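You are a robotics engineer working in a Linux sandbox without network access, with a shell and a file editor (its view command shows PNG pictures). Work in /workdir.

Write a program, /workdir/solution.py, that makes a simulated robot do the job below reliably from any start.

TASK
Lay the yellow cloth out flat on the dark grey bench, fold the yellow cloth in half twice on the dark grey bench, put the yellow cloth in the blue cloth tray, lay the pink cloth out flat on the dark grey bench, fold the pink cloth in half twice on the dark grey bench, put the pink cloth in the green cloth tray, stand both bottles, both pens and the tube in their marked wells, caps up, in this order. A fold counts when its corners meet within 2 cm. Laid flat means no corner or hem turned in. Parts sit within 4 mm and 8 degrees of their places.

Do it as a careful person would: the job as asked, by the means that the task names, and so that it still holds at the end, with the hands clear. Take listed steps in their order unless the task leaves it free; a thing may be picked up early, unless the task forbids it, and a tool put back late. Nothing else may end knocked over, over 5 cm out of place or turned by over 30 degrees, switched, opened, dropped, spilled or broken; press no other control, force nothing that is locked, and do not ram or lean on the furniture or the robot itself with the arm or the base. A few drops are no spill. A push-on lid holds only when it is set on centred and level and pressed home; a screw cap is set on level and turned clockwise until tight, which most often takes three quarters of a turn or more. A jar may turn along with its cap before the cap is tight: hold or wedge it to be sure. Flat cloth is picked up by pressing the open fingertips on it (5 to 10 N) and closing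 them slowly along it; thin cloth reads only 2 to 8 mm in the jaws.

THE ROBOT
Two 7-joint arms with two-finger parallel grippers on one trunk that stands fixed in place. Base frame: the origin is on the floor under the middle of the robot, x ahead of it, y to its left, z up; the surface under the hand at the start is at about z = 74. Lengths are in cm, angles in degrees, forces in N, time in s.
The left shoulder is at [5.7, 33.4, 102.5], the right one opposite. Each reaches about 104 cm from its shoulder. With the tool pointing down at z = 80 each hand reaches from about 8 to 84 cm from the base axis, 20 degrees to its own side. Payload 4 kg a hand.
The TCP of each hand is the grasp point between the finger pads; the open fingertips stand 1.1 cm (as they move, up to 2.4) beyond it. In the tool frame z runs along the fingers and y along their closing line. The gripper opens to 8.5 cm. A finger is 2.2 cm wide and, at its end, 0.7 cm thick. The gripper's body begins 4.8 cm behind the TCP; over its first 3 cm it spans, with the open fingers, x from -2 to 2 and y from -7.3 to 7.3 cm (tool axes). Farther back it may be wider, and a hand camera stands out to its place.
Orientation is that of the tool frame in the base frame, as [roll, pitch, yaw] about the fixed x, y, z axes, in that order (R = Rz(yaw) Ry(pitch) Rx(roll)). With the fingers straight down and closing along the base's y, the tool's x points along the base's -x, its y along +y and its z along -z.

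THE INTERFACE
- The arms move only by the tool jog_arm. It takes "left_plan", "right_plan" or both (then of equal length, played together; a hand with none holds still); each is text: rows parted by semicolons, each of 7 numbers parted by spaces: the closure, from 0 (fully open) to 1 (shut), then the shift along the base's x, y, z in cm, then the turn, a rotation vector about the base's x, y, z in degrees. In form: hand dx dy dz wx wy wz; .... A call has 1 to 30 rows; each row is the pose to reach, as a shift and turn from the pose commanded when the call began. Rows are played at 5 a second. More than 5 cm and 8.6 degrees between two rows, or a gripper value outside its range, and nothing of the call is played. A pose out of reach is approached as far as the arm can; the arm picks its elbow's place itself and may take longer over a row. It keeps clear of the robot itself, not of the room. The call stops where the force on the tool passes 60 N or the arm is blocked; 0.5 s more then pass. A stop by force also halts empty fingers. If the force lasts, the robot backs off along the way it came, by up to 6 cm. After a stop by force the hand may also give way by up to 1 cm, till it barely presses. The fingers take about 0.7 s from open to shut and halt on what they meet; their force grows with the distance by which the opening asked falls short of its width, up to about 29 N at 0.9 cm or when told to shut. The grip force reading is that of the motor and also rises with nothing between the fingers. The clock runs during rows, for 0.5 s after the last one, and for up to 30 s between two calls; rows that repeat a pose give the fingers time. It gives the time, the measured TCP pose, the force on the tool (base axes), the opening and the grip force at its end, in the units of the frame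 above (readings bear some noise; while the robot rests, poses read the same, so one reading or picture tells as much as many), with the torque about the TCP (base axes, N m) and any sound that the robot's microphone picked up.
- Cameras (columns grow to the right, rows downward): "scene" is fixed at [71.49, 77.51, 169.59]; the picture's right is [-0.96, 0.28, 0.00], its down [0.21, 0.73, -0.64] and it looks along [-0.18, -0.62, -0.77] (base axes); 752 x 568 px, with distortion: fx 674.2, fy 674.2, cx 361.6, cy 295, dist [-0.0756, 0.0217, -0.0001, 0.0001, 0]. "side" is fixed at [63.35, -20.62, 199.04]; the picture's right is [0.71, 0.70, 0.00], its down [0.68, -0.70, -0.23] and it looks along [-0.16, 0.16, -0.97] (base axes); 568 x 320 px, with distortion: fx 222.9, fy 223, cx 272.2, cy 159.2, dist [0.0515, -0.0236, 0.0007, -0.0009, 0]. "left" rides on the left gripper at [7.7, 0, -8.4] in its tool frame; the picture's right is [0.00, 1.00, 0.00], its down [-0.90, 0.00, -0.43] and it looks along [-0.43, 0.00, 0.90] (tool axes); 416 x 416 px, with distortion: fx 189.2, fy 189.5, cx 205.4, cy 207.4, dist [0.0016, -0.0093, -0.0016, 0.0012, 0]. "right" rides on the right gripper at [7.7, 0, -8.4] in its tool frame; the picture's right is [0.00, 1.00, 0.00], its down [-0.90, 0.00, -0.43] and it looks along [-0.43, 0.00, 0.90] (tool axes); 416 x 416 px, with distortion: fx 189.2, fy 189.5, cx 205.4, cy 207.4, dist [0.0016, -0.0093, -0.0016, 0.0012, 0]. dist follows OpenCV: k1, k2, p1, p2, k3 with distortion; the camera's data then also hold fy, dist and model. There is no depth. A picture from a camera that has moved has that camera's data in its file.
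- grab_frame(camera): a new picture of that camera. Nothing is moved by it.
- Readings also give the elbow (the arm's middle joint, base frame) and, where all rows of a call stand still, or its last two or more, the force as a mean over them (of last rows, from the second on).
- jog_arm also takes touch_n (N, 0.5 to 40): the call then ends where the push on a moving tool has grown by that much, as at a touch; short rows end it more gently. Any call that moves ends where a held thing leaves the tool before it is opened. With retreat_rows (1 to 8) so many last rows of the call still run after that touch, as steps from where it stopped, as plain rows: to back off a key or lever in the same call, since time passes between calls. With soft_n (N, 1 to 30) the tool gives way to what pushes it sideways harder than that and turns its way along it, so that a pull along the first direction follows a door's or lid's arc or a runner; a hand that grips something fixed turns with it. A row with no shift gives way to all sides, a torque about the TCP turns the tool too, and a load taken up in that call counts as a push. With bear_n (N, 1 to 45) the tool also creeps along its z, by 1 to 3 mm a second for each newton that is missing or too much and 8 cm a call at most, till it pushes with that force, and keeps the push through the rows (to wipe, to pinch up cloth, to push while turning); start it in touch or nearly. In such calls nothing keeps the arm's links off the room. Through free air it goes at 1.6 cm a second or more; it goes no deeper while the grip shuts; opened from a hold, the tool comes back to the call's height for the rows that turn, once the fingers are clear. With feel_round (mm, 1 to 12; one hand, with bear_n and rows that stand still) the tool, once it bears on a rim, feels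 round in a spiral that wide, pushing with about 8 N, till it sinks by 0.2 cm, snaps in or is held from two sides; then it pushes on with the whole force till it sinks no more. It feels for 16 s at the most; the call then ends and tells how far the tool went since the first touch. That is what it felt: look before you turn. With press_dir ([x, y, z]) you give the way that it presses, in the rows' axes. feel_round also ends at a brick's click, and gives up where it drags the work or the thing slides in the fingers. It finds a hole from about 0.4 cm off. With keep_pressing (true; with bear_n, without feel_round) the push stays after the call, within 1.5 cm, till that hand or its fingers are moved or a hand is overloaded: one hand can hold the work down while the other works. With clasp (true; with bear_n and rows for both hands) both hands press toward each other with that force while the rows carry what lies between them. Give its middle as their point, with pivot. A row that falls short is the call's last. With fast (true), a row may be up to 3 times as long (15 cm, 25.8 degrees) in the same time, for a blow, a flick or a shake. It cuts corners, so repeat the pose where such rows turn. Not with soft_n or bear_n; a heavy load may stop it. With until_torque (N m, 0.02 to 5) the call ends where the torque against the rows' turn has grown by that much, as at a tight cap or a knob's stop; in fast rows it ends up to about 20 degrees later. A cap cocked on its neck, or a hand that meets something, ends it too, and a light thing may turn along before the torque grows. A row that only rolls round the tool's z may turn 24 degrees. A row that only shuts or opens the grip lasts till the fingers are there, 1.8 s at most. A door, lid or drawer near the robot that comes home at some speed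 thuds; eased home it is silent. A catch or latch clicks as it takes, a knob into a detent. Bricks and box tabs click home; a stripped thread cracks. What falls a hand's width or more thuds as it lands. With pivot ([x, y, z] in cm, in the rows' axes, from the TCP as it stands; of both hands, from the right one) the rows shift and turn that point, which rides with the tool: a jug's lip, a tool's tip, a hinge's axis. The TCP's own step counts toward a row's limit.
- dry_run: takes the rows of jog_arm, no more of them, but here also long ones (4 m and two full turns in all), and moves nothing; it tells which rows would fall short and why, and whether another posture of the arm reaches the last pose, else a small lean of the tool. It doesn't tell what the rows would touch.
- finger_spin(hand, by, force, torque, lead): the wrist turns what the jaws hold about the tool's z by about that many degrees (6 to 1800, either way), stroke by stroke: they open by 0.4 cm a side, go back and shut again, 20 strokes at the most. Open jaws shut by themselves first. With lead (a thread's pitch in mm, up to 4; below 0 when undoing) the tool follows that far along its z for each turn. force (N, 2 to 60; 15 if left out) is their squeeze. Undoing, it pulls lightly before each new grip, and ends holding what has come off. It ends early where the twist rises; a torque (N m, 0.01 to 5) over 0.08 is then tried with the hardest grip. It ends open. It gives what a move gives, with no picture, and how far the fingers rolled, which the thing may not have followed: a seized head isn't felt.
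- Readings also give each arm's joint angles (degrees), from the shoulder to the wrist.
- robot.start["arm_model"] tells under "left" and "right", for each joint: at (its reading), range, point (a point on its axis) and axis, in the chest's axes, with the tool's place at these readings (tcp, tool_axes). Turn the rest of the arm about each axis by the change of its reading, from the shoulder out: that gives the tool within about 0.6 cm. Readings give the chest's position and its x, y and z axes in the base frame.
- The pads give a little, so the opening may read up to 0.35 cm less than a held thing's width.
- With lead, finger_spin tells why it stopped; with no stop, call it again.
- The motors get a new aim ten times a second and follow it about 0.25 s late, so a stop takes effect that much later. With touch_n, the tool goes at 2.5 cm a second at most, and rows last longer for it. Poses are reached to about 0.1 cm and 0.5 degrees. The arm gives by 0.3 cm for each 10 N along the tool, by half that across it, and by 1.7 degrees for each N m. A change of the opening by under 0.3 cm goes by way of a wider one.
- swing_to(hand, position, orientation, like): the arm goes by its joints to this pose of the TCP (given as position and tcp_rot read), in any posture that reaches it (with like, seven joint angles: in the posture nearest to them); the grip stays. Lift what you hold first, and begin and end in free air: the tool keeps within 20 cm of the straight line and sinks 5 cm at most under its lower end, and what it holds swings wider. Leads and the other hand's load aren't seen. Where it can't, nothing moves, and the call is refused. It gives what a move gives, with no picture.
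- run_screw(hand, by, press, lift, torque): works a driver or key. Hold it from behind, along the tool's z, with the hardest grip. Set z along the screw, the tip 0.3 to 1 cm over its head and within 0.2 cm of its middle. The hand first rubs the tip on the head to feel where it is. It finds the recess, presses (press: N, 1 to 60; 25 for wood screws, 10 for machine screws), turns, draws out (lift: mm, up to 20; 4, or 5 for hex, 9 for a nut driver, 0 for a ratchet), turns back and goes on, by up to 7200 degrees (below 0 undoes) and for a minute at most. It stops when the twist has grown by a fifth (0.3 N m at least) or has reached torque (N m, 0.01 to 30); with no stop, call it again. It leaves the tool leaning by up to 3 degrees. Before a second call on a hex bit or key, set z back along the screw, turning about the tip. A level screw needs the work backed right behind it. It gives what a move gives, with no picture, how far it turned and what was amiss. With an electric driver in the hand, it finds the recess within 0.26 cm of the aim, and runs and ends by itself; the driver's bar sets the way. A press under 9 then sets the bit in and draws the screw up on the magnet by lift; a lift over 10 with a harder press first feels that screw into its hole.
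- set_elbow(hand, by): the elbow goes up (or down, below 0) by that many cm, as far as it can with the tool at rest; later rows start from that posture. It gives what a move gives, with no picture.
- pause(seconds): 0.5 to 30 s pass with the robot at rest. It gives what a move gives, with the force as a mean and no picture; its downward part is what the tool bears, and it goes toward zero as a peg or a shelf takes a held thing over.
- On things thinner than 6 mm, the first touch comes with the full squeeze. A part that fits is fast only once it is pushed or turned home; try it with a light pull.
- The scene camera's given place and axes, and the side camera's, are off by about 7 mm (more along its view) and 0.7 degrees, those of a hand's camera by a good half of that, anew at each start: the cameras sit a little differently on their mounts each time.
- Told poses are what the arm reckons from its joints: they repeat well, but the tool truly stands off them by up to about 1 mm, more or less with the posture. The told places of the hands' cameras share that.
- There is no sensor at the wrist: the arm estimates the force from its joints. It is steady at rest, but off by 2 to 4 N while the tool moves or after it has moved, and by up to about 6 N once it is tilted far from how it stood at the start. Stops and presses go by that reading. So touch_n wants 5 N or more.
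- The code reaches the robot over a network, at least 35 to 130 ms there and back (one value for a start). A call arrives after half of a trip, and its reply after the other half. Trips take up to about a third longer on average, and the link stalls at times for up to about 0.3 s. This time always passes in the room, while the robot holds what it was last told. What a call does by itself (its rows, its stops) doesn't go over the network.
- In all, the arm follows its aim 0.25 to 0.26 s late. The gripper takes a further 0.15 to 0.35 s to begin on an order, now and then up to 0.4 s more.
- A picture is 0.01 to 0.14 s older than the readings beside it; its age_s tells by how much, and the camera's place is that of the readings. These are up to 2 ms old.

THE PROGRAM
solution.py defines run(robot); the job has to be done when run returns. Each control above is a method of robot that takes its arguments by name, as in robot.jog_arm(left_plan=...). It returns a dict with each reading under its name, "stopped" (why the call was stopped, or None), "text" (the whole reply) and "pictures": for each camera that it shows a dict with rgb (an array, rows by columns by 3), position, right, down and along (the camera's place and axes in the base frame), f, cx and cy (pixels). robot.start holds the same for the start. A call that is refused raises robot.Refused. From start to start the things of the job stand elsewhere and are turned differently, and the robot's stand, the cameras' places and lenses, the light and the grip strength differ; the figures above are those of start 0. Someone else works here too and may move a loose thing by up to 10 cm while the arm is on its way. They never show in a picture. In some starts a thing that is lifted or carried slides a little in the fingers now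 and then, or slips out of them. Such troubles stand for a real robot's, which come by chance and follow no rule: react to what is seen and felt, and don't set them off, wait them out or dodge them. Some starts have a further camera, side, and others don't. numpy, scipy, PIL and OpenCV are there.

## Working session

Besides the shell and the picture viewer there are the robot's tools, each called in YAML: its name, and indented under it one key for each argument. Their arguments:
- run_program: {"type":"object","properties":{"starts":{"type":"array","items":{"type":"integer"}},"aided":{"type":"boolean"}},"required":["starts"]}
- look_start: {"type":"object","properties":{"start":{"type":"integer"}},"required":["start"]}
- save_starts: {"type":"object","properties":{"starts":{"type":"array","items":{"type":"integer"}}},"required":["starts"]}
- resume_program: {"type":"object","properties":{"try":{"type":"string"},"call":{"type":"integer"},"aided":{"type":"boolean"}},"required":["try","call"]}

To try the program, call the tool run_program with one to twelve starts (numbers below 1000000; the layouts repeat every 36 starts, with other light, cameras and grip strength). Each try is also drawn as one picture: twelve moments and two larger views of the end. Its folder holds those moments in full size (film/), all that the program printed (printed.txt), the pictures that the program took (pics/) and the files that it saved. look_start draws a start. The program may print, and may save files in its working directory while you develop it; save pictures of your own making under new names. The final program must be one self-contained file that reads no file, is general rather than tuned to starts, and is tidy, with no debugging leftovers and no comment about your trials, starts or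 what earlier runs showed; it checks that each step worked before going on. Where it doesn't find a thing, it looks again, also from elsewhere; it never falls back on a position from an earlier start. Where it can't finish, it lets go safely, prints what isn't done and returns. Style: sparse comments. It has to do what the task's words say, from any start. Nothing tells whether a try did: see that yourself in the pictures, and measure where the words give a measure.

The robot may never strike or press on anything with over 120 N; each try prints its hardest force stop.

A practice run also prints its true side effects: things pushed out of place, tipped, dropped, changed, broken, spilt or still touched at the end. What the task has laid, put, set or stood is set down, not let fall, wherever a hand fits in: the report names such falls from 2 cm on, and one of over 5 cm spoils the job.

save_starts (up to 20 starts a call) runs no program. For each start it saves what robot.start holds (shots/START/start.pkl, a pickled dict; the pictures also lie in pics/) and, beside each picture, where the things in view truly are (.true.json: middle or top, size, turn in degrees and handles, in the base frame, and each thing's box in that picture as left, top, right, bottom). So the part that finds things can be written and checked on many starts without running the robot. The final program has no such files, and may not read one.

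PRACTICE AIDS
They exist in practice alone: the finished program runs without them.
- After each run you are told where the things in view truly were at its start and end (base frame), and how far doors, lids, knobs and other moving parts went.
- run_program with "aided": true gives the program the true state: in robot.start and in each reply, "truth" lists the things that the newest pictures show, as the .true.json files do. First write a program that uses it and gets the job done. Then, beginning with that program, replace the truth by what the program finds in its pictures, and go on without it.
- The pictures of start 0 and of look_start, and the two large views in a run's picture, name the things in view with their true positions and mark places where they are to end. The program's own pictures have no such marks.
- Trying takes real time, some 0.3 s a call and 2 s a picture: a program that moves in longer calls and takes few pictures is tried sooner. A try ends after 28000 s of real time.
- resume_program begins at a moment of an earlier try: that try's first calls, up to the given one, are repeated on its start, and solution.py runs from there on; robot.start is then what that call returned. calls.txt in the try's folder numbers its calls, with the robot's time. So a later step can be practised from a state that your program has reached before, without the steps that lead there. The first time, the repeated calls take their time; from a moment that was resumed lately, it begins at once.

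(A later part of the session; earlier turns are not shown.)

View /workdir/v/a.png

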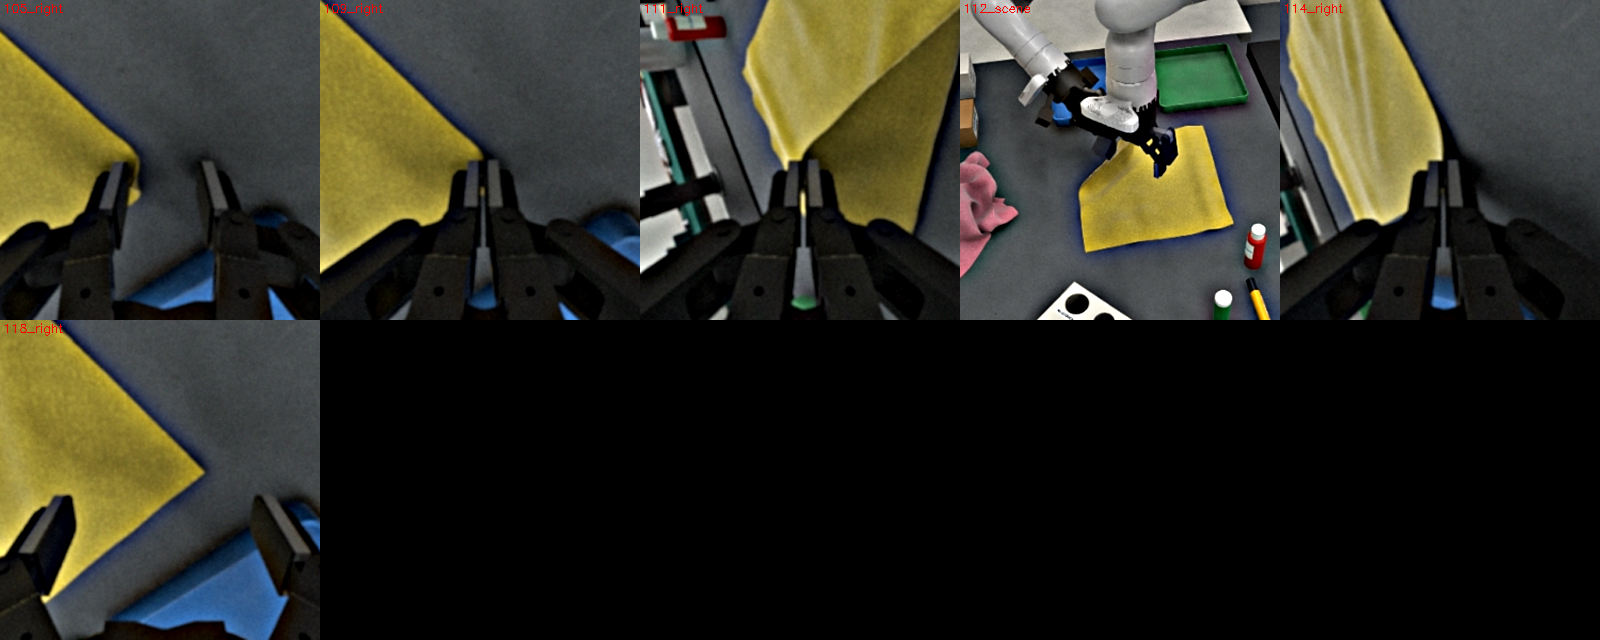

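```bash
cd /workdir && ls src dev && wc -l src/* && cat src/10_core.py
```

```text
dev:
base.py
build.py
col.py
curl.py
cz.py
e1.py
e10.py
e11.py
e12.py
e13.py
e14.py
e15.py
e16.py
e17.py
e2.py
e3.py
e4.py
e5.py
e6.py
e7.py
e8.py
e9.py
ed.py
foldpics.py
kits.py
last.py
lay.py
layouts.py
laypics.py
laystat.py
lib.py
mock.py
mont.py
o.sh
orth.py
ov.py
reach.py
rounds.py
seq.py
spyf.py
stat.py
sv.py
t1.py
t10.py
t11.py
t12.py
t13.py
t14.py
t15.py
t16.py
t2.py
t3.py
t4.py
t5.py
t6.py
t7.py
t8.py
t9.py
vw.py
x1.py
x2.py
x3.py
x4.py
x5.py
x5t.py
x6.py
xb.py

src:
10_core.py
20_view.py
30_shape.py
40_cloth.py
50_find.py
60_kit.py
80_job.py
  252 src/10_core.py
  155 src/20_view.py
  116 src/30_shape.py
  446 src/40_cloth.py
  195 src/50_find.py
  275 src/60_kit.py
  178 src/80_job.py
 1617 total
"""Flattens and folds two cloths, lays them in their trays and stands the cleaning kit in its block."""
import itertools
import math
from collections import namedtuple
from functools import cached_property, partial

import cv2
import numpy as np
from scipy.optimize import least_squares, minimize
from scipy.spatial.transform import Rotation
import time, pickle  #D
T0, LIMIT = time.time(), 48  #D
LOG = open("log.txt", "w", buffering=1)  #D
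def log(*a): print(*[np.round(x, 2).tolist() if isinstance(x, (np.ndarray, float)) else x for x in a], file=LOG)  #D

BENCH = 74.0
HANDS = ("left", "right")
SIDE = {"left": 1, "right": -1}
OTHER = {"left": "right", "right": "left"}
SHOULDER = {"left": np.array([5.7, 33.4, 102.5]), "right": np.array([5.7, -33.4, 102.5])}
WRIST = 30.95
REACH = 70.5
JAW = 8.5


class Trouble(Exception):
    """A step that could not be done."""


def unit(v):
    v = np.asarray(v, float)
    return v / max(np.linalg.norm(v), 1e-9)


def norm(v):
    return float(np.linalg.norm(v))


def heading(angle):
    return np.array([math.cos(math.radians(angle)), math.sin(math.radians(angle))])


def bearing(v):
    return math.degrees(math.atan2(v[1], v[0]))


def across(v):
    return np.array([-v[1], v[0]])


def at(xy, z):
    return np.array([xy[0], xy[1], z], float)


def wrap(angle, near=0.0, period=360.0):
    return (angle - near + period / 2) % period - period / 2 + near


def closure(width):
    return float(np.clip(1 - width / JAW, 0, 1))


# ---------------------------------------------------------------- motion

class Pose(namedtuple("Pose", "p yaw lean grip")):
    """TCP place; yaw 0 has the camera toward the robot; lean is where the fingers point, in degrees from down."""

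    @property
    def axes(self):
        tilt = Rotation.from_rotvec([self.lean[1], -self.lean[0], 0], degrees=True)
        return (tilt * Rotation.from_euler("z", self.yaw, degrees=True)).as_matrix() @ np.diag([-1.0, 1.0, -1.0])

    @property
    def wrist(self):
        return self.p - WRIST * self.axes[:, 2]

    def spheres(self):
        """Rough shape of the hand and wrist: middles and radii."""
        half = JAW * (1 - self.grip) / 2
        finger = [(0.55, half + 0.4, 1.2, 0.75), (-0.55, half + 0.4, 1.2, 0.75), (0, half + 0.7, -0.8, 1.2),
                  (0, half + 1.3, -3.4, 1.6), (0, 2.8 + half * 0.55, -6.8, 2.2)]
        shape = np.array([(x, side * y, z, r) for x, y, z, r in finger for side in (1, -1)] + [
            (0, 0, -10.5, 4.2), (7.7, 0, -9.7, 2.8), (5, 0, -14, 2), (-4.5, 0, -15, 2.6), (0, 0, -17, 4.8),
            (0, 0, -23, 6.3), (0, 0, -30, 7)])
        return np.column_stack([self.p + shape[:, :3] @ self.axes.T, shape[:, 3]])

    def but(self, **changes):
        return self._replace(**{k: np.array(v, float) if k in ("p", "lean") else v for k, v in changes.items()})

    def shifted(self, by):
        return self.but(p=self.p + by)

    def toward(self, other, part):
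        return Pose(*(a + part * (b - a) for a, b in zip(self, other)))


def pose(p, yaw, lean=(0, 0), grip=0.0):
    return Pose(np.array(p, float), float(yaw), np.array(lean, float), grip)


def pose_from(hand, p, axes, grip):
    z = axes[:, 2]
    lean = unit(z[:2]) * math.degrees(math.acos(np.clip(-z[2], -1, 1)))
    upright = Rotation.from_rotvec([-lean[1], lean[0], 0], degrees=True).apply(axes[:, 0])
    return pose(p, wrap(bearing(-upright), 146 * SIDE[hand]), lean, grip)


def gap(first, second):
    """Least distance between two sets of spheres."""
    if not len(first) or not len(second):
        return math.inf
    return float((np.linalg.norm(first[:, None, :3] - second[:, :3], axis=-1) - first[:, 3:] - second[:, 3]).min())


def in_reach(hand, q):
    return norm(q.wrist - SHOULDER[hand]) <= REACH


def reaching(hand, q):
    """The pose, leaned away from the shoulder as far as its place needs."""
    out = unit((q.p - SHOULDER[hand])[:2])
    for extra in range(0, 60, 2):
        leaned = q.but(lean=q.lean + extra * out)
        if in_reach(hand, leaned):
            break
    return leaned


def overlooking(hand, xy, height, yaw):
    """The hand above a place or, if that is too far, nearer the shoulder and pointing at it."""
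    out = unit(xy - SHOULDER[hand][:2])
    for lean in range(0, 60, 2):
        q = pose(at(xy - height * math.tan(math.radians(lean)) * out, BENCH + height), yaw, lean * out)
        if in_reach(hand, q):
            break
    return q


def resting(hand):
    return pose([38, 36 * SIDE[hand], BENCH + 30], 150 * SIDE[hand])


class Rig:
    """The two arms and their cameras."""

    def __init__(self, robot):
        self.robot = robot
        self.now = dict(robot.start)
        self.grip = {h: closure(self.width(h)) for h in HANDS}
        self.mount = {h: np.zeros(6) for h in HANDS}
        self.truth = robot.start.get("truth")  #D
        self.calls = 0  #D

    def width(self, hand):
        return self.now[hand + "_gripper_width"]

    def force(self, hand):
        return np.array(self.now[hand + "_force"], float)

    def pose(self, hand):
        axes = Rotation.from_euler("xyz", self.now[hand + "_tcp_rot"], degrees=True).as_matrix()
        return pose_from(hand, self.now[hand + "_position"], axes, self.grip[hand])

    def call(self, control, **arguments):
        t0 = time.time()  #D
        if t0 - T0 > LIMIT * 60: raise Trouble("time")  #D
        self.calls += 1  #D
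        reply = getattr(self.robot, control)(**arguments)
        self.now.update(reply)
        self.truth = reply.get("truth") or self.truth  #D
        if control != "dry_run": log("#%d" % self.calls, control[:4], "%.0fs t=%.1f" % (time.time() - t0, self.now["clock"]), *[" ".join([h[0], *("%.1f" % v for v in self.pose(h).p), "y%.0f" % self.pose(h).yaw, "l%.0f,%.0f" % tuple(self.pose(h).lean), "F%.0f,%.0f,%.0f" % tuple(self.force(h)), "w%.2f/%.0f" % (self.width(h), self.now[h + "_grip_force"])]) for h in HANDS if h + "_plan" in arguments or h == arguments.get("hand")], arguments.get("camera", ""), {k: v for k, v in arguments.items() if k not in ("left_plan", "right_plan", "camera")} or "", (reply.get("stopped") or "")[:200])  #D
        return reply

    def look(self, hand):
        picture = self.call("grab_frame", camera=hand)["pictures"][hand]
        return View(picture, hand, self.mount[hand])

    def plan_text(self, hand, poses):
        start = self.pose(hand)
        turns = Rotation.from_matrix([q.axes @ start.axes.T for q in poses]).as_rotvec(degrees=True)
        return "; ".join(" ".join("%.3f" % v for v in (q.grip, *(q.p - start.p), *turn)) for q, turn in zip(poses, turns))

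    def play(self, rows, **options):
        """Runs each hand's poses as rows; tells why they were stopped, if they were."""
        for first in range(0, max(map(len, rows.values())), 30):
            part = {h: poses[first:first + 30] for h, poses in rows.items()}
            plans = {h + "_plan": self.plan_text(h, poses) for h, poses in part.items()}
            self.grip.update({h: poses[-1].grip for h, poses in part.items()})
            stopped = self.call("jog_arm", **plans, **options)["stopped"]
            if stopped:
                return stopped
        return None

    def rows_for(self, ways, step, turn_step=7.8):
        ways = {h: w if isinstance(w, list) else [w] for h, w in ways.items()}
        rows = {h: [] for h in ways}
        last = {h: self.pose(h) for h in ways}
        for i in range(max(map(len, ways.values()))):
            goal = {h: w[min(i, len(w) - 1)] for h, w in ways.items()}
            count = 1
            for h, q in goal.items():
                turn = abs(q.yaw - last[h].yaw) + 0.3 * norm(q.lean - last[h].lean), norm(q.lean - last[h].lean)
                count = max(count, math.ceil(norm(q.p - last[h].p) / step), math.ceil(math.hypot(*turn) / turn_step))
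            for h, q in goal.items():
                rows[h] += [last[h].toward(q, (j + 1) / count) for j in range(count)]
            last = goal
        return rows

    def can_follow(self, hand, way):
        rows = self.rows_for({hand: way}, 40, 40)[hand]
        try:
            reply = self.call("dry_run", **{hand + "_plan": self.plan_text(hand, rows)})
        except self.robot.Refused as refusal:
            log("dry refused", str(refusal)[:150])  #D
            return False
        if any("fall short" in key for key in reply): log("dry", len(rows), reply["text"][:170])  #D
        return not any("fall short" in key for key in reply)

    def move(self, ways, step=4.5, hold=0, **options):
        """Takes each hand through its waypoints, the hands in step with each other."""
        return self.play({h: r + r[-1:] * hold for h, r in self.rows_for(ways, step).items()}, **options)

    def travel(self, goals):
        """Goes through free air, round the other hand if it is in the way."""
        here = {h: self.pose(h) for h in HANDS}

        def route(spread, rise):
            ways = {}
            for h, goal in goals.items():
                z = max(here[h].p[2], goal.p[2], BENCH + rise)
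                wide = [q.but(p=at(q.p + [0, spread * SIDE[h], 0], z)) for q in (here[h], goal)]
                ways[h] = [reaching(h, q) for q in wide] + [goal] if spread else [goal]
            return ways

        def clearance(ways):
            rows = self.rows_for(ways, 4.5)
            count = len(next(iter(rows.values())))
            return min(gap(*(rows.get(h, [here[h]] * count)[i].spheres() for h in HANDS)) for i in range(count))

        routes = [route(spread, rise) for spread, rise in ((0, 0), (4, 0), (9, 0), (15, 0), (15, 30))]
        ways = next((r for r in routes if clearance(r) > 0.5), None) or max(routes, key=clearance)
        for attempt in range(3):
            stopped = self.move(ways)
            if not stopped:
                return
            ways = route(6 * (attempt + 1), 20)
        raise Trouble(f"an arm could not get to its place: {stopped}")

    def thing(self, name):  #D
        tr = self.truth.get("things", self.truth) if isinstance(self.truth, dict) else self.truth  #D
        return next((t for t in tr or [] if t["name"] == name and "centre" in t), None)  #D
```

```bash
cd /workdir && cat src/40_cloth.py
```

```text
# ---------------------------------------------------------------- cloth handling

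ROUNDS = 16
PINCH = 6.0
YAWS = (-12, 258)
HIGH = BENCH + 13
SMOOTH = 0.13
FROM_HEM, FROM_SIDE = 3.9, 1.8
PRESS = {"bear_n": 8, "press_dir": [0, 0, -1]}
Spot = namedtuple("Spot", "xy closings flat")


def tip_length(width):
    return float(np.interp(width, [0, 3.2, 5, 6, JAW], [2.57, 2.5, 2.25, 2.05, 1.2]))


def touching(xy, yaw, lean, width, level=BENCH):
    """The pose whose fingertips just touch the level at xy."""
    angle = math.radians(norm(lean))
    tip = tip_length(width)
    z = level + tip * math.cos(angle) + 1.1 * math.sin(angle)
    return pose(at(xy - tip * math.sin(angle) * unit(lean), z), yaw, lean, closure(width))


def yaw_range(hand):
    return sorted(SIDE[hand] * y for y in YAWS)


def yaws_for(hand, closing):
    low, high = yaw_range(hand)
    return np.arange(low + (bearing(closing) - 90 - low) % 180, high, 180)


def turned(poses, angle, middle=None):
    """The hands turned as one about their middle, and moved to another."""
    own = np.mean([q.p for q in poses.values()], axis=0)
    spin = Rotation.from_euler("z", angle, degrees=True).as_matrix()
    return {h: q.but(p=(own if middle is None else middle) + spin @ ((q.p - own) * [1, 1, 0]), lean=spin[:2, :2] @ q.lean,
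                     yaw=float(np.clip(q.yaw + angle, *yaw_range(h)))) for h, q in poses.items()}


def line_of(poses):
    return (poses["left"].p - poses["right"].p)[:2]


class Cloths:
    """Flattening and folding in the free part of the bench beside the trays."""

    def __init__(self, rig):
        self.rig, self.centre = rig, None
        self.obstacles = np.zeros((0, 4))
        self.random = np.random.default_rng(0)
        self.led = np.zeros(2)
        self.variant = 0  #D

    def observe(self, colour, around=None, level=BENCH + 0.2):
        around = self.centre if around is None else around
        self.colour = colour  #D
        patch = None
        for attempt, shift in enumerate([(0, 0), (0, 0), (20, 0), (0, 20), (0, -24), (22, -24)]):
            middle = patch.middle if patch else around + shift
            yaws = {h: 180 * SIDE[h] if attempt else self.rig.pose(h).yaw for h in HANDS}
            self.rig.travel({h: overlooking(h, middle + [0, 12.5 * SIDE[h]], 33, yaws[h]) for h in HANDS})
            patch = find_patch([self.rig.look(h) for h in HANDS], colour, level)
            if patch: self.report(patch, colour)  #D
            if patch and (patch.whole or attempt >= 2):
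                return patch
        raise Trouble(f"the {colour} cloth was not found")

    def report(self, patch, colour):  #D
        t = self.rig.thing(colour + " cloth")  #D
        c = np.array(t["own_corners"]) if t else np.zeros((4, 3))  #D
        log("SEEN", colour, "area %.0f" % patch.area, np.round(patch.sides, 1), "dent", patch.dent, "whole" if patch.whole else "CUT", "FLAT" if patch.spans(CLOTH, CLOTH, 1.0, 0.7) else "", "TRUE", t and t["lies_open"], t and t["top_z"], np.round(np.linalg.norm(c - np.roll(c, -1, 0), axis=1), 1), "at", c.tolist())  #D
        pickle.dump((self.rig.calls, colour, patch.rim, c), open("seen.pkl", "ab"))  #D

    # ---- choosing grips

    def grip_options(self, hand, spot):
        """Ways to put the open fingertips on a spot, with what each costs."""
        options = []
        leans = range(-32, 33, 8) if spot.flat else range(-48, 49, 8)
        for rank, closing in enumerate(spot.closings):
            for yaw, lean in itertools.product(yaws_for(hand, closing), leans):
                q = touching(spot.xy, yaw, lean * across(closing), PINCH)
                if in_reach(hand, q) and in_reach(hand, q.shifted([0, 0, 5])) and gap(q.spheres(), self.obstacles) > 0.7:
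                    options.append((0.4 * rank + abs(lean) / 14 + (lean / 30) ** 2 + abs(yaw - 146 * SIDE[hand]) / 110, q))
        return sorted(options, key=lambda option: option[0])[:24]

    def pair_plan(self, spots, goal, stops=()):
        """The cheapest poses for both hands that stay clear of each other, also while their line turns to the goal."""
        turn = wrap(goal - bearing(spots["left"].xy - spots["right"].xy))
        if abs(turn) > 115:
            return math.inf, None

        def moments(plan):
            yield from (turned(plan, part * turn) for part in (0, 0.5, 1))
            yield from ({**plan, h: plan[h].shifted([0, 0, up])} for h in HANDS if not spots[h].flat for up in (5, 11))
            yield from ({h: reaching(h, q) for h, q in turned(plan, turn, stop).items()} for stop in stops)

        options = [[(cost + abs(q.yaw + turn - np.clip(q.yaw + turn, *yaw_range(h))) / 20, q)
                    for cost, q in self.grip_options(h, spots[h])] for h in HANDS]
        pairs = [(a + b, {"left": p, "right": q}) for (a, p), (b, q) in itertools.product(*options)]
        for cost, plan in sorted(pairs, key=lambda pair: pair[0]):
            if all(gap(*(q.spheres() for q in moment.values())) > 0.8 for moment in moments(plan)):
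                strain = sum(norm(reaching(h, q).lean - q.lean) for stop in stops for h, q in turned(plan, turn, stop).items())
                return cost + abs(turn) / 90 + strain / 10, plan
        return math.inf, None

    def best_pair(self, candidates):
        """Poses and spots for the cheapest of (cost, spot, spot) that the hands can do."""
        least, best = math.inf, (None, None)
        for cost, a, b in sorted(candidates, key=lambda c: c[0])[:16]:
            for spots in ({"left": a, "right": b}, {"left": b, "right": a}):
                if cost + 0.5 < least:
                    effort, plan = self.pair_plan(spots, 90)
                    if cost + effort / 2 < least:
                        least, best = cost + effort / 2, (plan, spots)
        return best

    @staticmethod
    def fold_spot(patch, xy):
        over = bearing(patch.over_creases(xy))
        return Spot(xy, [heading(over + a) for a in (0, 30, -30, 60, -60, 90)], False)

    @staticmethod
    def hem_spot(patch, xy, inward):
        """A spot for a flat pinch across a hem, if the cloth is smooth there and both fingers are on it."""
        xy = xy + FROM_HEM * inward
        if patch.roughness(xy) < SMOOTH and patch.sample(patch.depth, [xy + 3.3 * inward, xy - 2.8 * inward]).min() > 0.3:
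            return Spot(xy, [inward], True)
        return None

    def corner_spot(self, patch, corner, side):
        along = corner.edges[side]
        inward = across(along) * np.sign(across(along) @ corner.edges[1 - side])
        return self.hem_spot(patch, corner.xy + FROM_SIDE * along, inward)

    def hem_grips(self, patch):
        """Pairs of spots at both ends of a whole hem."""
        for a, b in itertools.permutations(patch.corners, 2):
            along = unit(b.xy - a.xy)
            length = norm(b.xy - a.xy)
            if CLOTH - 2.3 < length < CLOTH + 1.5 and a.edges[0] @ along > 0.88 and b.edges[1] @ along < -0.88:
                spots = self.corner_spot(patch, a, 0), self.corner_spot(patch, b, 1)
                if all(spots):
                    yield abs(length - CLOTH) - 3 + 15 * sum(patch.roughness(s.xy) for s in spots), *spots

    def corner_grips(self, patch):
        """Pairs of a spot at a free corner and one far along its hem."""
        for corner, side in itertools.product(patch.corners, (0, 1)):
            turn = np.sign(across(corner.edges[side]) @ corner.edges[1 - side])
            first = self.corner_spot(patch, corner, side)
            points = patch.walk(corner.index, 1 - 2 * side)
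            apart = np.linalg.norm(points - corner.xy, axis=1)
            for distance in np.arange(min(25.5, apart.max() - 0.5), 13, -1.5) if first else ():
                xy = points[np.argmax(apart > distance)]
                inward = turn * across(unit(xy - corner.xy))
                cost = 0.25 * (26 - distance) + 15 * patch.roughness(first.xy) + self.random.uniform(0, 0.5)
                second = distance < corner.runs[side] - 1 and self.hem_spot(patch, xy, inward)
                if second:
                    yield cost + 15 * patch.roughness(second.xy), first, second
                elif patch.sample(patch.depth, xy + 3 * inward) > 1.2:
                    yield cost + 1.9 + 0.4 * max(0, distance - corner.runs[side]), first, self.fold_spot(patch, xy + 3 * inward)

    def heap_grips(self, patch):
        """Pairs of spots on the folds, far apart and to one side of the cloth."""
        ring = MAP_CORNER + CELL * outline(patch.depth > min(2.8, 0.7 * patch.depth.max()))
        spots = [self.fold_spot(patch, xy) for xy in ring[::10]]
        for a, b in itertools.combinations(spots, 2):
            apart = norm(a.xy - b.xy)
            aside = abs((patch.middle - a.xy) @ across(unit(b.xy - a.xy)))
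            if apart > 11.5:
                yield 0.25 * max(0, 20 - apart) - 0.25 * aside + self.random.uniform(0, 1), a, b

    def choose(self, patch, stale):
        """Hems come first; the edge that was held last may be turned under, and chance helps out of a rut."""
        def weighed(candidates):
            for cost, a, b in candidates:
                ahead = unit((a.xy + b.xy) / 2 - patch.middle) @ self.led
                yield cost + max(ahead, 0) + self.random.uniform(0, 0.8 * stale), a, b

        plan, spots = self.best_pair(weighed([*self.hem_grips(patch), *self.corner_grips(patch)]))
        return (plan, spots) if plan else self.best_pair(self.heap_grips(patch))

    # ---- moves

    def holds(self, hand):
        return self.rig.grip[hand] > 0.9 and self.rig.width(hand) > 0.09

    def hover(self, plan):
        self.rig.travel({h: reaching(h, q.but(p=at(q.p, HIGH))) for h, q in plan.items()})

    def tighten(self, hands):
        weak = [h for h in hands if self.holds(h) and self.rig.now[h + "_grip_force"] < 14]
        if weak:
            self.rig.play({h: [self.rig.pose(h).but(grip=g) for g in (0.948, 1.0, 1.0)] for h in weak})

    def shut(self, hands, **options):
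        rig = self.rig
        grips = [*np.linspace(closure(PINCH), 0.985, 10 if options else 5)[1:], 0.948, 1.0]
        rig.play({h: [rig.pose(h).but(grip=g) for g in grips] for h in hands}, **options)
        self.tighten(hands)

    def pinch(self, plan):
        """Presses the open fingertips on flat cloth and draws them shut."""
        rig = self.rig
        rig.move({h: [q.shifted([0, 0, 4]), q.shifted([0, 0, 0.7])] for h, q in plan.items()})
        rig.play({h: [rig.pose(h)] * 6 for h in plan}, **PRESS)
        self.shut(plan, **PRESS)

    def pluck(self, plan, heights):
        """Takes only the topmost folds, so that no pile is crushed; goes deeper while the fingers stay empty."""
        rig = self.rig
        for height in heights:
            rig.move({h: [rig.pose(h).but(grip=q.grip), q.shifted([0, 0, 6]), q.shifted([0, 0, height])] for h, q in plan.items()})
            self.shut(plan)
            rig.move({h: rig.pose(h).shifted([0, 0, 3.5]) for h in plan}, step=2)
            plan = {h: q for h, q in plan.items() if not self.holds(h)}
            if not plan:
                return
        rig.play({h: [rig.pose(h).but(grip=q.grip)] * 2 for h, q in plan.items()})
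        self.pinch(plan)

    def take(self, patch, plan, spots):
        """Grips the spots; tells whether each hand got hold of cloth."""
        rig = self.rig
        flat = {h: q for h, q in plan.items() if spots[h].flat}
        if flat:
            self.pinch(flat)
            missed = {h: q for h, q in flat.items() if not self.holds(h)}
            if missed:
                rig.move({h: [rig.pose(h).shifted([0, 0, 2.5]), q.shifted([0, 0, 3])] for h, q in missed.items()}, hold=2)
                self.pinch(missed)
        if len(flat) < len(plan) and all(self.holds(h) for h in flat):
            self.pluck({h: q for h, q in plan.items() if h not in flat}, (3.0, 1.9, 0.9)[patch.area > 290:])
        return all(self.holds(h) for h in plan)

    def carry(self, ways, step=3.0, **options):
        """Moves hands that hold the cloth; tells whether they all still do."""
        stopped = self.rig.move({h: [reaching(h, q) for q in way] for h, way in ways.items()}, step=step, **options)
        return not stopped and all(self.holds(h) for h in ways)

    def rise(self, hands):
        self.rig.move({h: reaching(h, self.rig.pose(h).but(p=at(self.rig.pose(h).p, max(HIGH, self.rig.pose(h).p[2])))) for h in hands})

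    def let_go(self, hands):
        """Lays down what the hands hold, along a slope toward the middle of the free space; opens them and rises."""
        rig = self.rig
        held = [rig.pose(h).p for h in hands if self.holds(h)]
        if held and held[0][2] > BENCH + 8:
            drop = held[0][2] - BENCH - 6.5
            slope = [np.sign(self.centre[0] - held[0][0]) * min(drop, 24), 0, -drop]
            rig.move({h: reaching(h, rig.pose(h).shifted(slope)) for h in hands}, step=3)
        rig.play({h: [rig.pose(h).but(grip=closure(3))] * 3 for h in hands})
        self.rise(hands)

    def spread(self, hands, way, span=PINCH):
        """Sets the fingertips down and opens the leading one along the cloth, which draws the pinched ridge flat."""
        rig = self.rig
        rig.play({h: [rig.pose(h)] * 5 for h in hands}, **PRESS)

        def opened(q, width):
            return q.but(p=q.p + at(width / 2 * way, tip_length(width) - tip_length(0) - 0.25), grip=closure(width))

        rig.play({h: [opened(rig.pose(h), width) for width in [*np.linspace(0, span, 9)[1:], span, span]] for h in hands})

    def draw(self, hands, way):
        """Draws the cloth along by its hem with shut fingertips, which pulls out the last pleat."""
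        rig = self.rig
        steps = [(0, 2.5, closure(PINCH)), (1.2, 3.5, closure(1.5)), (2.4, 3.5, 1.0), (2.4, 1.3, 1.0)]
        rig.move({h: [rig.pose(h).shifted(at(d * way, z)).but(grip=grip) for d, z, grip in steps] for h in hands}, step=1)
        rig.play({h: [rig.pose(h)] * 5 for h in hands}, **PRESS)
        rig.move({h: rig.pose(h).shifted(at(7 * way, 0)) for h in hands}, step=1, **PRESS)

    def lift_off(self, hands):
        rig = self.rig
        for _ in range(2):
            if not rig.move({h: reaching(h, rig.pose(h).but(p=at(rig.pose(h).p, BENCH + 9), grip=min(rig.grip[h], 0.85))) for h in hands}):
                break

    def trail(self, hand, patch, start, end):
        """Lifts the cloth by one hand and lays it down from start to end."""
        inner = MAP_CORNER + CELL * np.argwhere(patch.depth > 0.75 * patch.depth.max())
        spots = [self.fold_spot(patch, xy) for xy in [inner.mean(0), *self.random.choice(inner, 5)]]
        choices = [(cost + 0.4 * rank, q, spot) for rank, spot in enumerate(spots) for cost, q in self.grip_options(hand, spot)[:1]]
        if not choices:
            raise Trouble("a cloth is out of reach")
        _, q, spot = min(choices, key=lambda choice: choice[0])
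        self.rig.travel({OTHER[hand]: resting(OTHER[hand])})
        self.hover({hand: q})
        self.led = np.zeros(2)
        if self.take(patch, {hand: q}, {hand: spot}):
            q = self.rig.pose(hand)
            way = [q.but(p=at(q.p, BENCH + 14))]
            way += [q.but(p=at(xy, BENCH + z), lean=(0, 0)) for xy, z in ((q.p, 34), (start, 34), (end, 6.5))]
            self.carry({hand: way}, step=3.5)
        self.let_go([hand])

    def hang(self, bulk, start, goal):
        """Peels the cloth off the bench and takes both hands to start, their line turned to the goal."""
        poses = {h: self.rig.pose(h) for h in HANDS}
        turn = wrap(goal - bearing(line_of(poses)))
        middle = (poses["left"].p + poses["right"].p)[:2] / 2
        peeled = at(middle + 0.8 * bulk, BENCH + 14)
        stages = [turned(poses, 0, peeled)]
        for part in np.linspace(0, 1, 2 + int(abs(turn) / 25))[1:]:
            stages.append(turned(poses, part * turn, at(peeled + part * (start - peeled), peeled[2] + part ** 0.5 * (start[2] - peeled[2]))))
        return stages[-1] if self.carry({h: [stage[h] for stage in stages] for h in HANDS}, step=3.5) else None

    def lay(self, patch, spots):
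        """Hangs the cloth between both hands, draws it taut and lays it down along x."""
        rig = self.rig
        line = line_of({h: rig.pose(h) for h in HANDS})
        bulk = float((patch.middle - rig.pose("left").p[:2]) @ across(unit(line)))
        way = np.array([1.0 if bulk > 0 else -1.0, 0.0])
        by_hem = all(spot.flat for spot in spots.values())
        whole_hem = by_hem and norm(line) > CLOTH - 6
        # The lower edge meets the bench at a low angle, so that it trails and is not turned under.
        path = [(-25, 29.5), (-25, 26), (-25, 26), (-17, 23.3), (-1, 6), (2, 6)] if by_hem else [(-21, 32), (5, 6.5), (11, 6.5)]
        poses = self.hang(bulk * across(unit(line)), at(self.centre + path[0][0] * way, BENCH + path[0][1]), 90)
        self.led = way * (1 if whole_hem else 6)
        if not poses:
            return
        room = max((CLOTH - 2 if whole_hem else 34) - norm(line), 1)
        rig.move({h: rig.pose(h).shifted([0, SIDE[h] * room / 2, 0]) for h in HANDS}, step=0.5, touch_n=5)
        half = min(norm(line_of({h: rig.pose(h) for h in HANDS})) / 2 - 0.25, 15.5)
        log("LAY whole", whole_hem, "way", way[0], "span", norm(line), "taut", 2 * half + 0.5)  #D
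        if by_hem: self.spy("hanging")  #D
        ways = {h: [poses[h].but(p=at(self.centre + d * way + [0, SIDE[h] * half], BENCH + z)) for d, z in path] for h in HANDS}
        if whole_hem:
            for h in HANDS:
                ways[h][-1] = ways[h][-1].but(lean=(0, 0))
                ways[h].append(ways[h][-1].shifted(at(-2.5 * way, -3.0)))
        if self.carry(ways, step=4.3 if by_hem else 3.5) and whole_hem:
            self.spread(HANDS, way)
            self.draw(HANDS, way)
            self.lift_off(HANDS)

    def spy(self, what):  #D
        self.rig.call("grab_frame", camera="scene")  #D
        t = self.rig.thing(self.colour + " cloth")  #D
        log("SPY", what, t and t["top_z"], t and t["own_corners"])  #D

    def unmoved(self, patch, hands):
        """Whether the hovering hands see the cloth where it was."""
        views = [self.rig.look(h) for h in hands]
        shade, seen = blend(views, [v.shade(patch.colour) for v in views], patch.level)
        near = seen & (cv2.dilate(patch.mask, np.ones((41, 41))) > 0)
        wrong = cv2.erode((near & ((shade > 0) != (patch.mask > 0))).astype(np.uint8), np.ones((5, 5)))
        log("UNMOVED", wrong.sum() * CELL ** 2)  #D
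        return wrong.sum() * CELL ** 2 < 6

    # ---- steps

    def flatten(self, colour, patch):
        """Lays the cloth down by the best two spots, again and again, till its outline is the full square."""
        best, stale, nearly = 0, 0, 0
        self.led = np.zeros(2)
        for _ in range(ROUNDS):
            nearly += patch.spans(CLOTH, CLOTH, 1.3, 1.3)
            if patch.spans(CLOTH, CLOTH, 1.0, 0.7) or (nearly > 3 and patch.spans(CLOTH, CLOTH, 1.3, 1.3)):
                return patch
            best, stale = max(best, patch.area), 0 if patch.area > best + 25 else stale + 1
            plan, spots = self.choose(patch, stale) if stale < 4 + 3 * (best > 600) else (None, None)
            log("ROUND", "stale", stale, plan and [(np.round(spots[h].xy, 1).tolist(), spots[h].flat) for h in HANDS])  #D
            if plan:
                self.hover(plan)
                if self.take(patch, plan, spots):
                    self.lay(patch, spots)
                if any(self.rig.grip[h] > 0.9 for h in HANDS):
                    self.let_go(HANDS)
            else:
                self.fetch(patch)
                best = 0
            patch = self.observe(colour)
        raise Trouble(f"the {colour} cloth would not lie flat")

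    def fetch(self, patch):
        """Brings the cloth to the middle of the free space with one hand, which also undoes its folds."""
        hand = "left" if patch.middle[1] > max(0, self.centre[1] - 8) else "right"
        self.trail(hand, patch, self.centre + [10, -8 * SIDE[hand]], self.centre + [-4, 8 * SIDE[hand]])

    def fold(self, patch, first):
        """Lifts the cloth along a middle line and lays the two hanging halves down together."""
        rig = self.rig
        quad = patch.quad
        middles = (quad + np.roll(quad, -1, 0)) / 2
        lines = [(middles[k], middles[k + 2]) for k in (0, 1)]
        a, b = min(lines, key=lambda line: abs(unit(line[1] - line[0])[0]) if first else norm(line[1] - line[0]))
        along = unit(b - a)
        inset = FROM_SIDE if first else (norm(b - a) - 10.4) / 2
        ends = [Spot(xy, [across(along)], True) for xy in (a + inset * along, b - inset * along)]
        way = np.array([1.0, 0.0] if first else [0.0, -1.0])
        middle = np.array([42.0, self.centre[1] + 2] if first else [48.0, self.centre[1] + 1])
        stops = at(middle - 12 * way, BENCH + 18), at(middle + 14 * way, BENCH + 9)
        choices = [(*self.pair_plan(spots, goal, stops), spots, goal) for goal in ([90] if first else [0, 180])
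                   for spots in (dict(zip(HANDS, ends)), dict(zip(HANDS, ends[::-1])))]
        _, plan, spots, goal = min(choices, key=lambda choice: choice[0])
        log("FOLD", first, goal, "variant", self.variant % 3, plan and [(np.round(q.p, 1).tolist(), round(q.yaw), np.round(q.lean).tolist()) for q in plan.values()])  #D
        if not plan:
            return self.fetch(patch)
        self.hover(plan)
        if self.unmoved(patch, HANDS) and self.take(patch, plan, spots):
            poses = self.hang(np.zeros(2), stops[0], goal)
            low = 3.6 if first else 4.2
            path, step = [(0, 15.5), (0, 15.5), (10, 12.3), (20, low + 1), (23, low)], 3.6
            if self.variant % 3 == 1: path, step = [(0, 15.8), (0, 15.8), (14, 11.5), (21, 6), (23, low)], 7.5  #D
            if self.variant % 3 == 2: path, step = [(0, 15.3), (0, 15.3), (13, 12.3), (23, low)], 1.8  #D
            self.variant += 1  #D
            self.spy("hanging")  #D
            if poses and self.carry({h: [q.but(p=at(q.p[:2] + d * way, BENCH + z)) for d, z in path] for h, q in poses.items()}, step=step, **({"fast": True} if step > 5 else {})):
                self.spy("laid")  #D
                rig.move({h: rig.pose(h).but(grip=closure(4)) for h in HANDS}, hold=1)
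                sweep = [(2.5, 0.3), (4.5, 1.5), (4.5, 7)] if first else [(2.5, 1.2), (3.5, 3), (3.5, 7)]
                rig.move({h: [reaching(h, rig.pose(h).shifted(at(d * way, z))) for d, z in sweep] for h in HANDS}, step=2.5)
        if any(rig.grip[h] > 0.9 for h in HANDS):
            self.let_go(HANDS)

    def put_in(self, patch, tray):
        """Takes the folded cloth by its last fold and draws it over the rim into the tray."""
        rig, hand = self.rig, "right"
        middles = (patch.quad + np.roll(patch.quad, -1, 0)) / 2
        k = int(np.argmin(middles[:, 1]))
        inward = unit(middles[k - 2] - middles[k])
        spot = Spot(middles[k] + FROM_HEM * inward, [inward], True)
        way = min((unit(edge) for edge in tray - np.roll(tray, 1, 0)), key=lambda edge: edge[1])
        turn = wrap(bearing(way) - bearing(-inward))
        options = [q for _, q in self.grip_options(hand, spot) if YAWS[0] < -(q.yaw + turn) < YAWS[1]]
        if not options:
            return self.fetch(patch)
        rig.travel({"left": resting("left")})
        self.hover({hand: options[0]})
        if self.unmoved(patch, [hand]) and self.take(patch, {hand: options[0]}, {hand: spot}):
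            q = rig.pose(hand)
            path = [(-15, 13.5), (-5, 11), (0.5, 6.5), (3, 5.4), (1.8, 4)]
            ways = [q.but(p=at(q.p[:2] + 5 * inward, BENCH + 14))]
            ways += [q.but(p=at(tray.mean(0) + d * way, BENCH + z), yaw=q.yaw + turn, lean=(0, 0)) for d, z in path]
            self.carry({hand: ways[:2]}, step=2.5); self.spy("hanging"); ways = ways[1:]  #D
            if self.carry({hand: ways}, step=2.5):
                self.spy("laid")  #D
                self.spread([hand], way, 5.3)
                self.lift_off([hand])
        if rig.grip[hand] > 0.9:
            self.let_go([hand])
```

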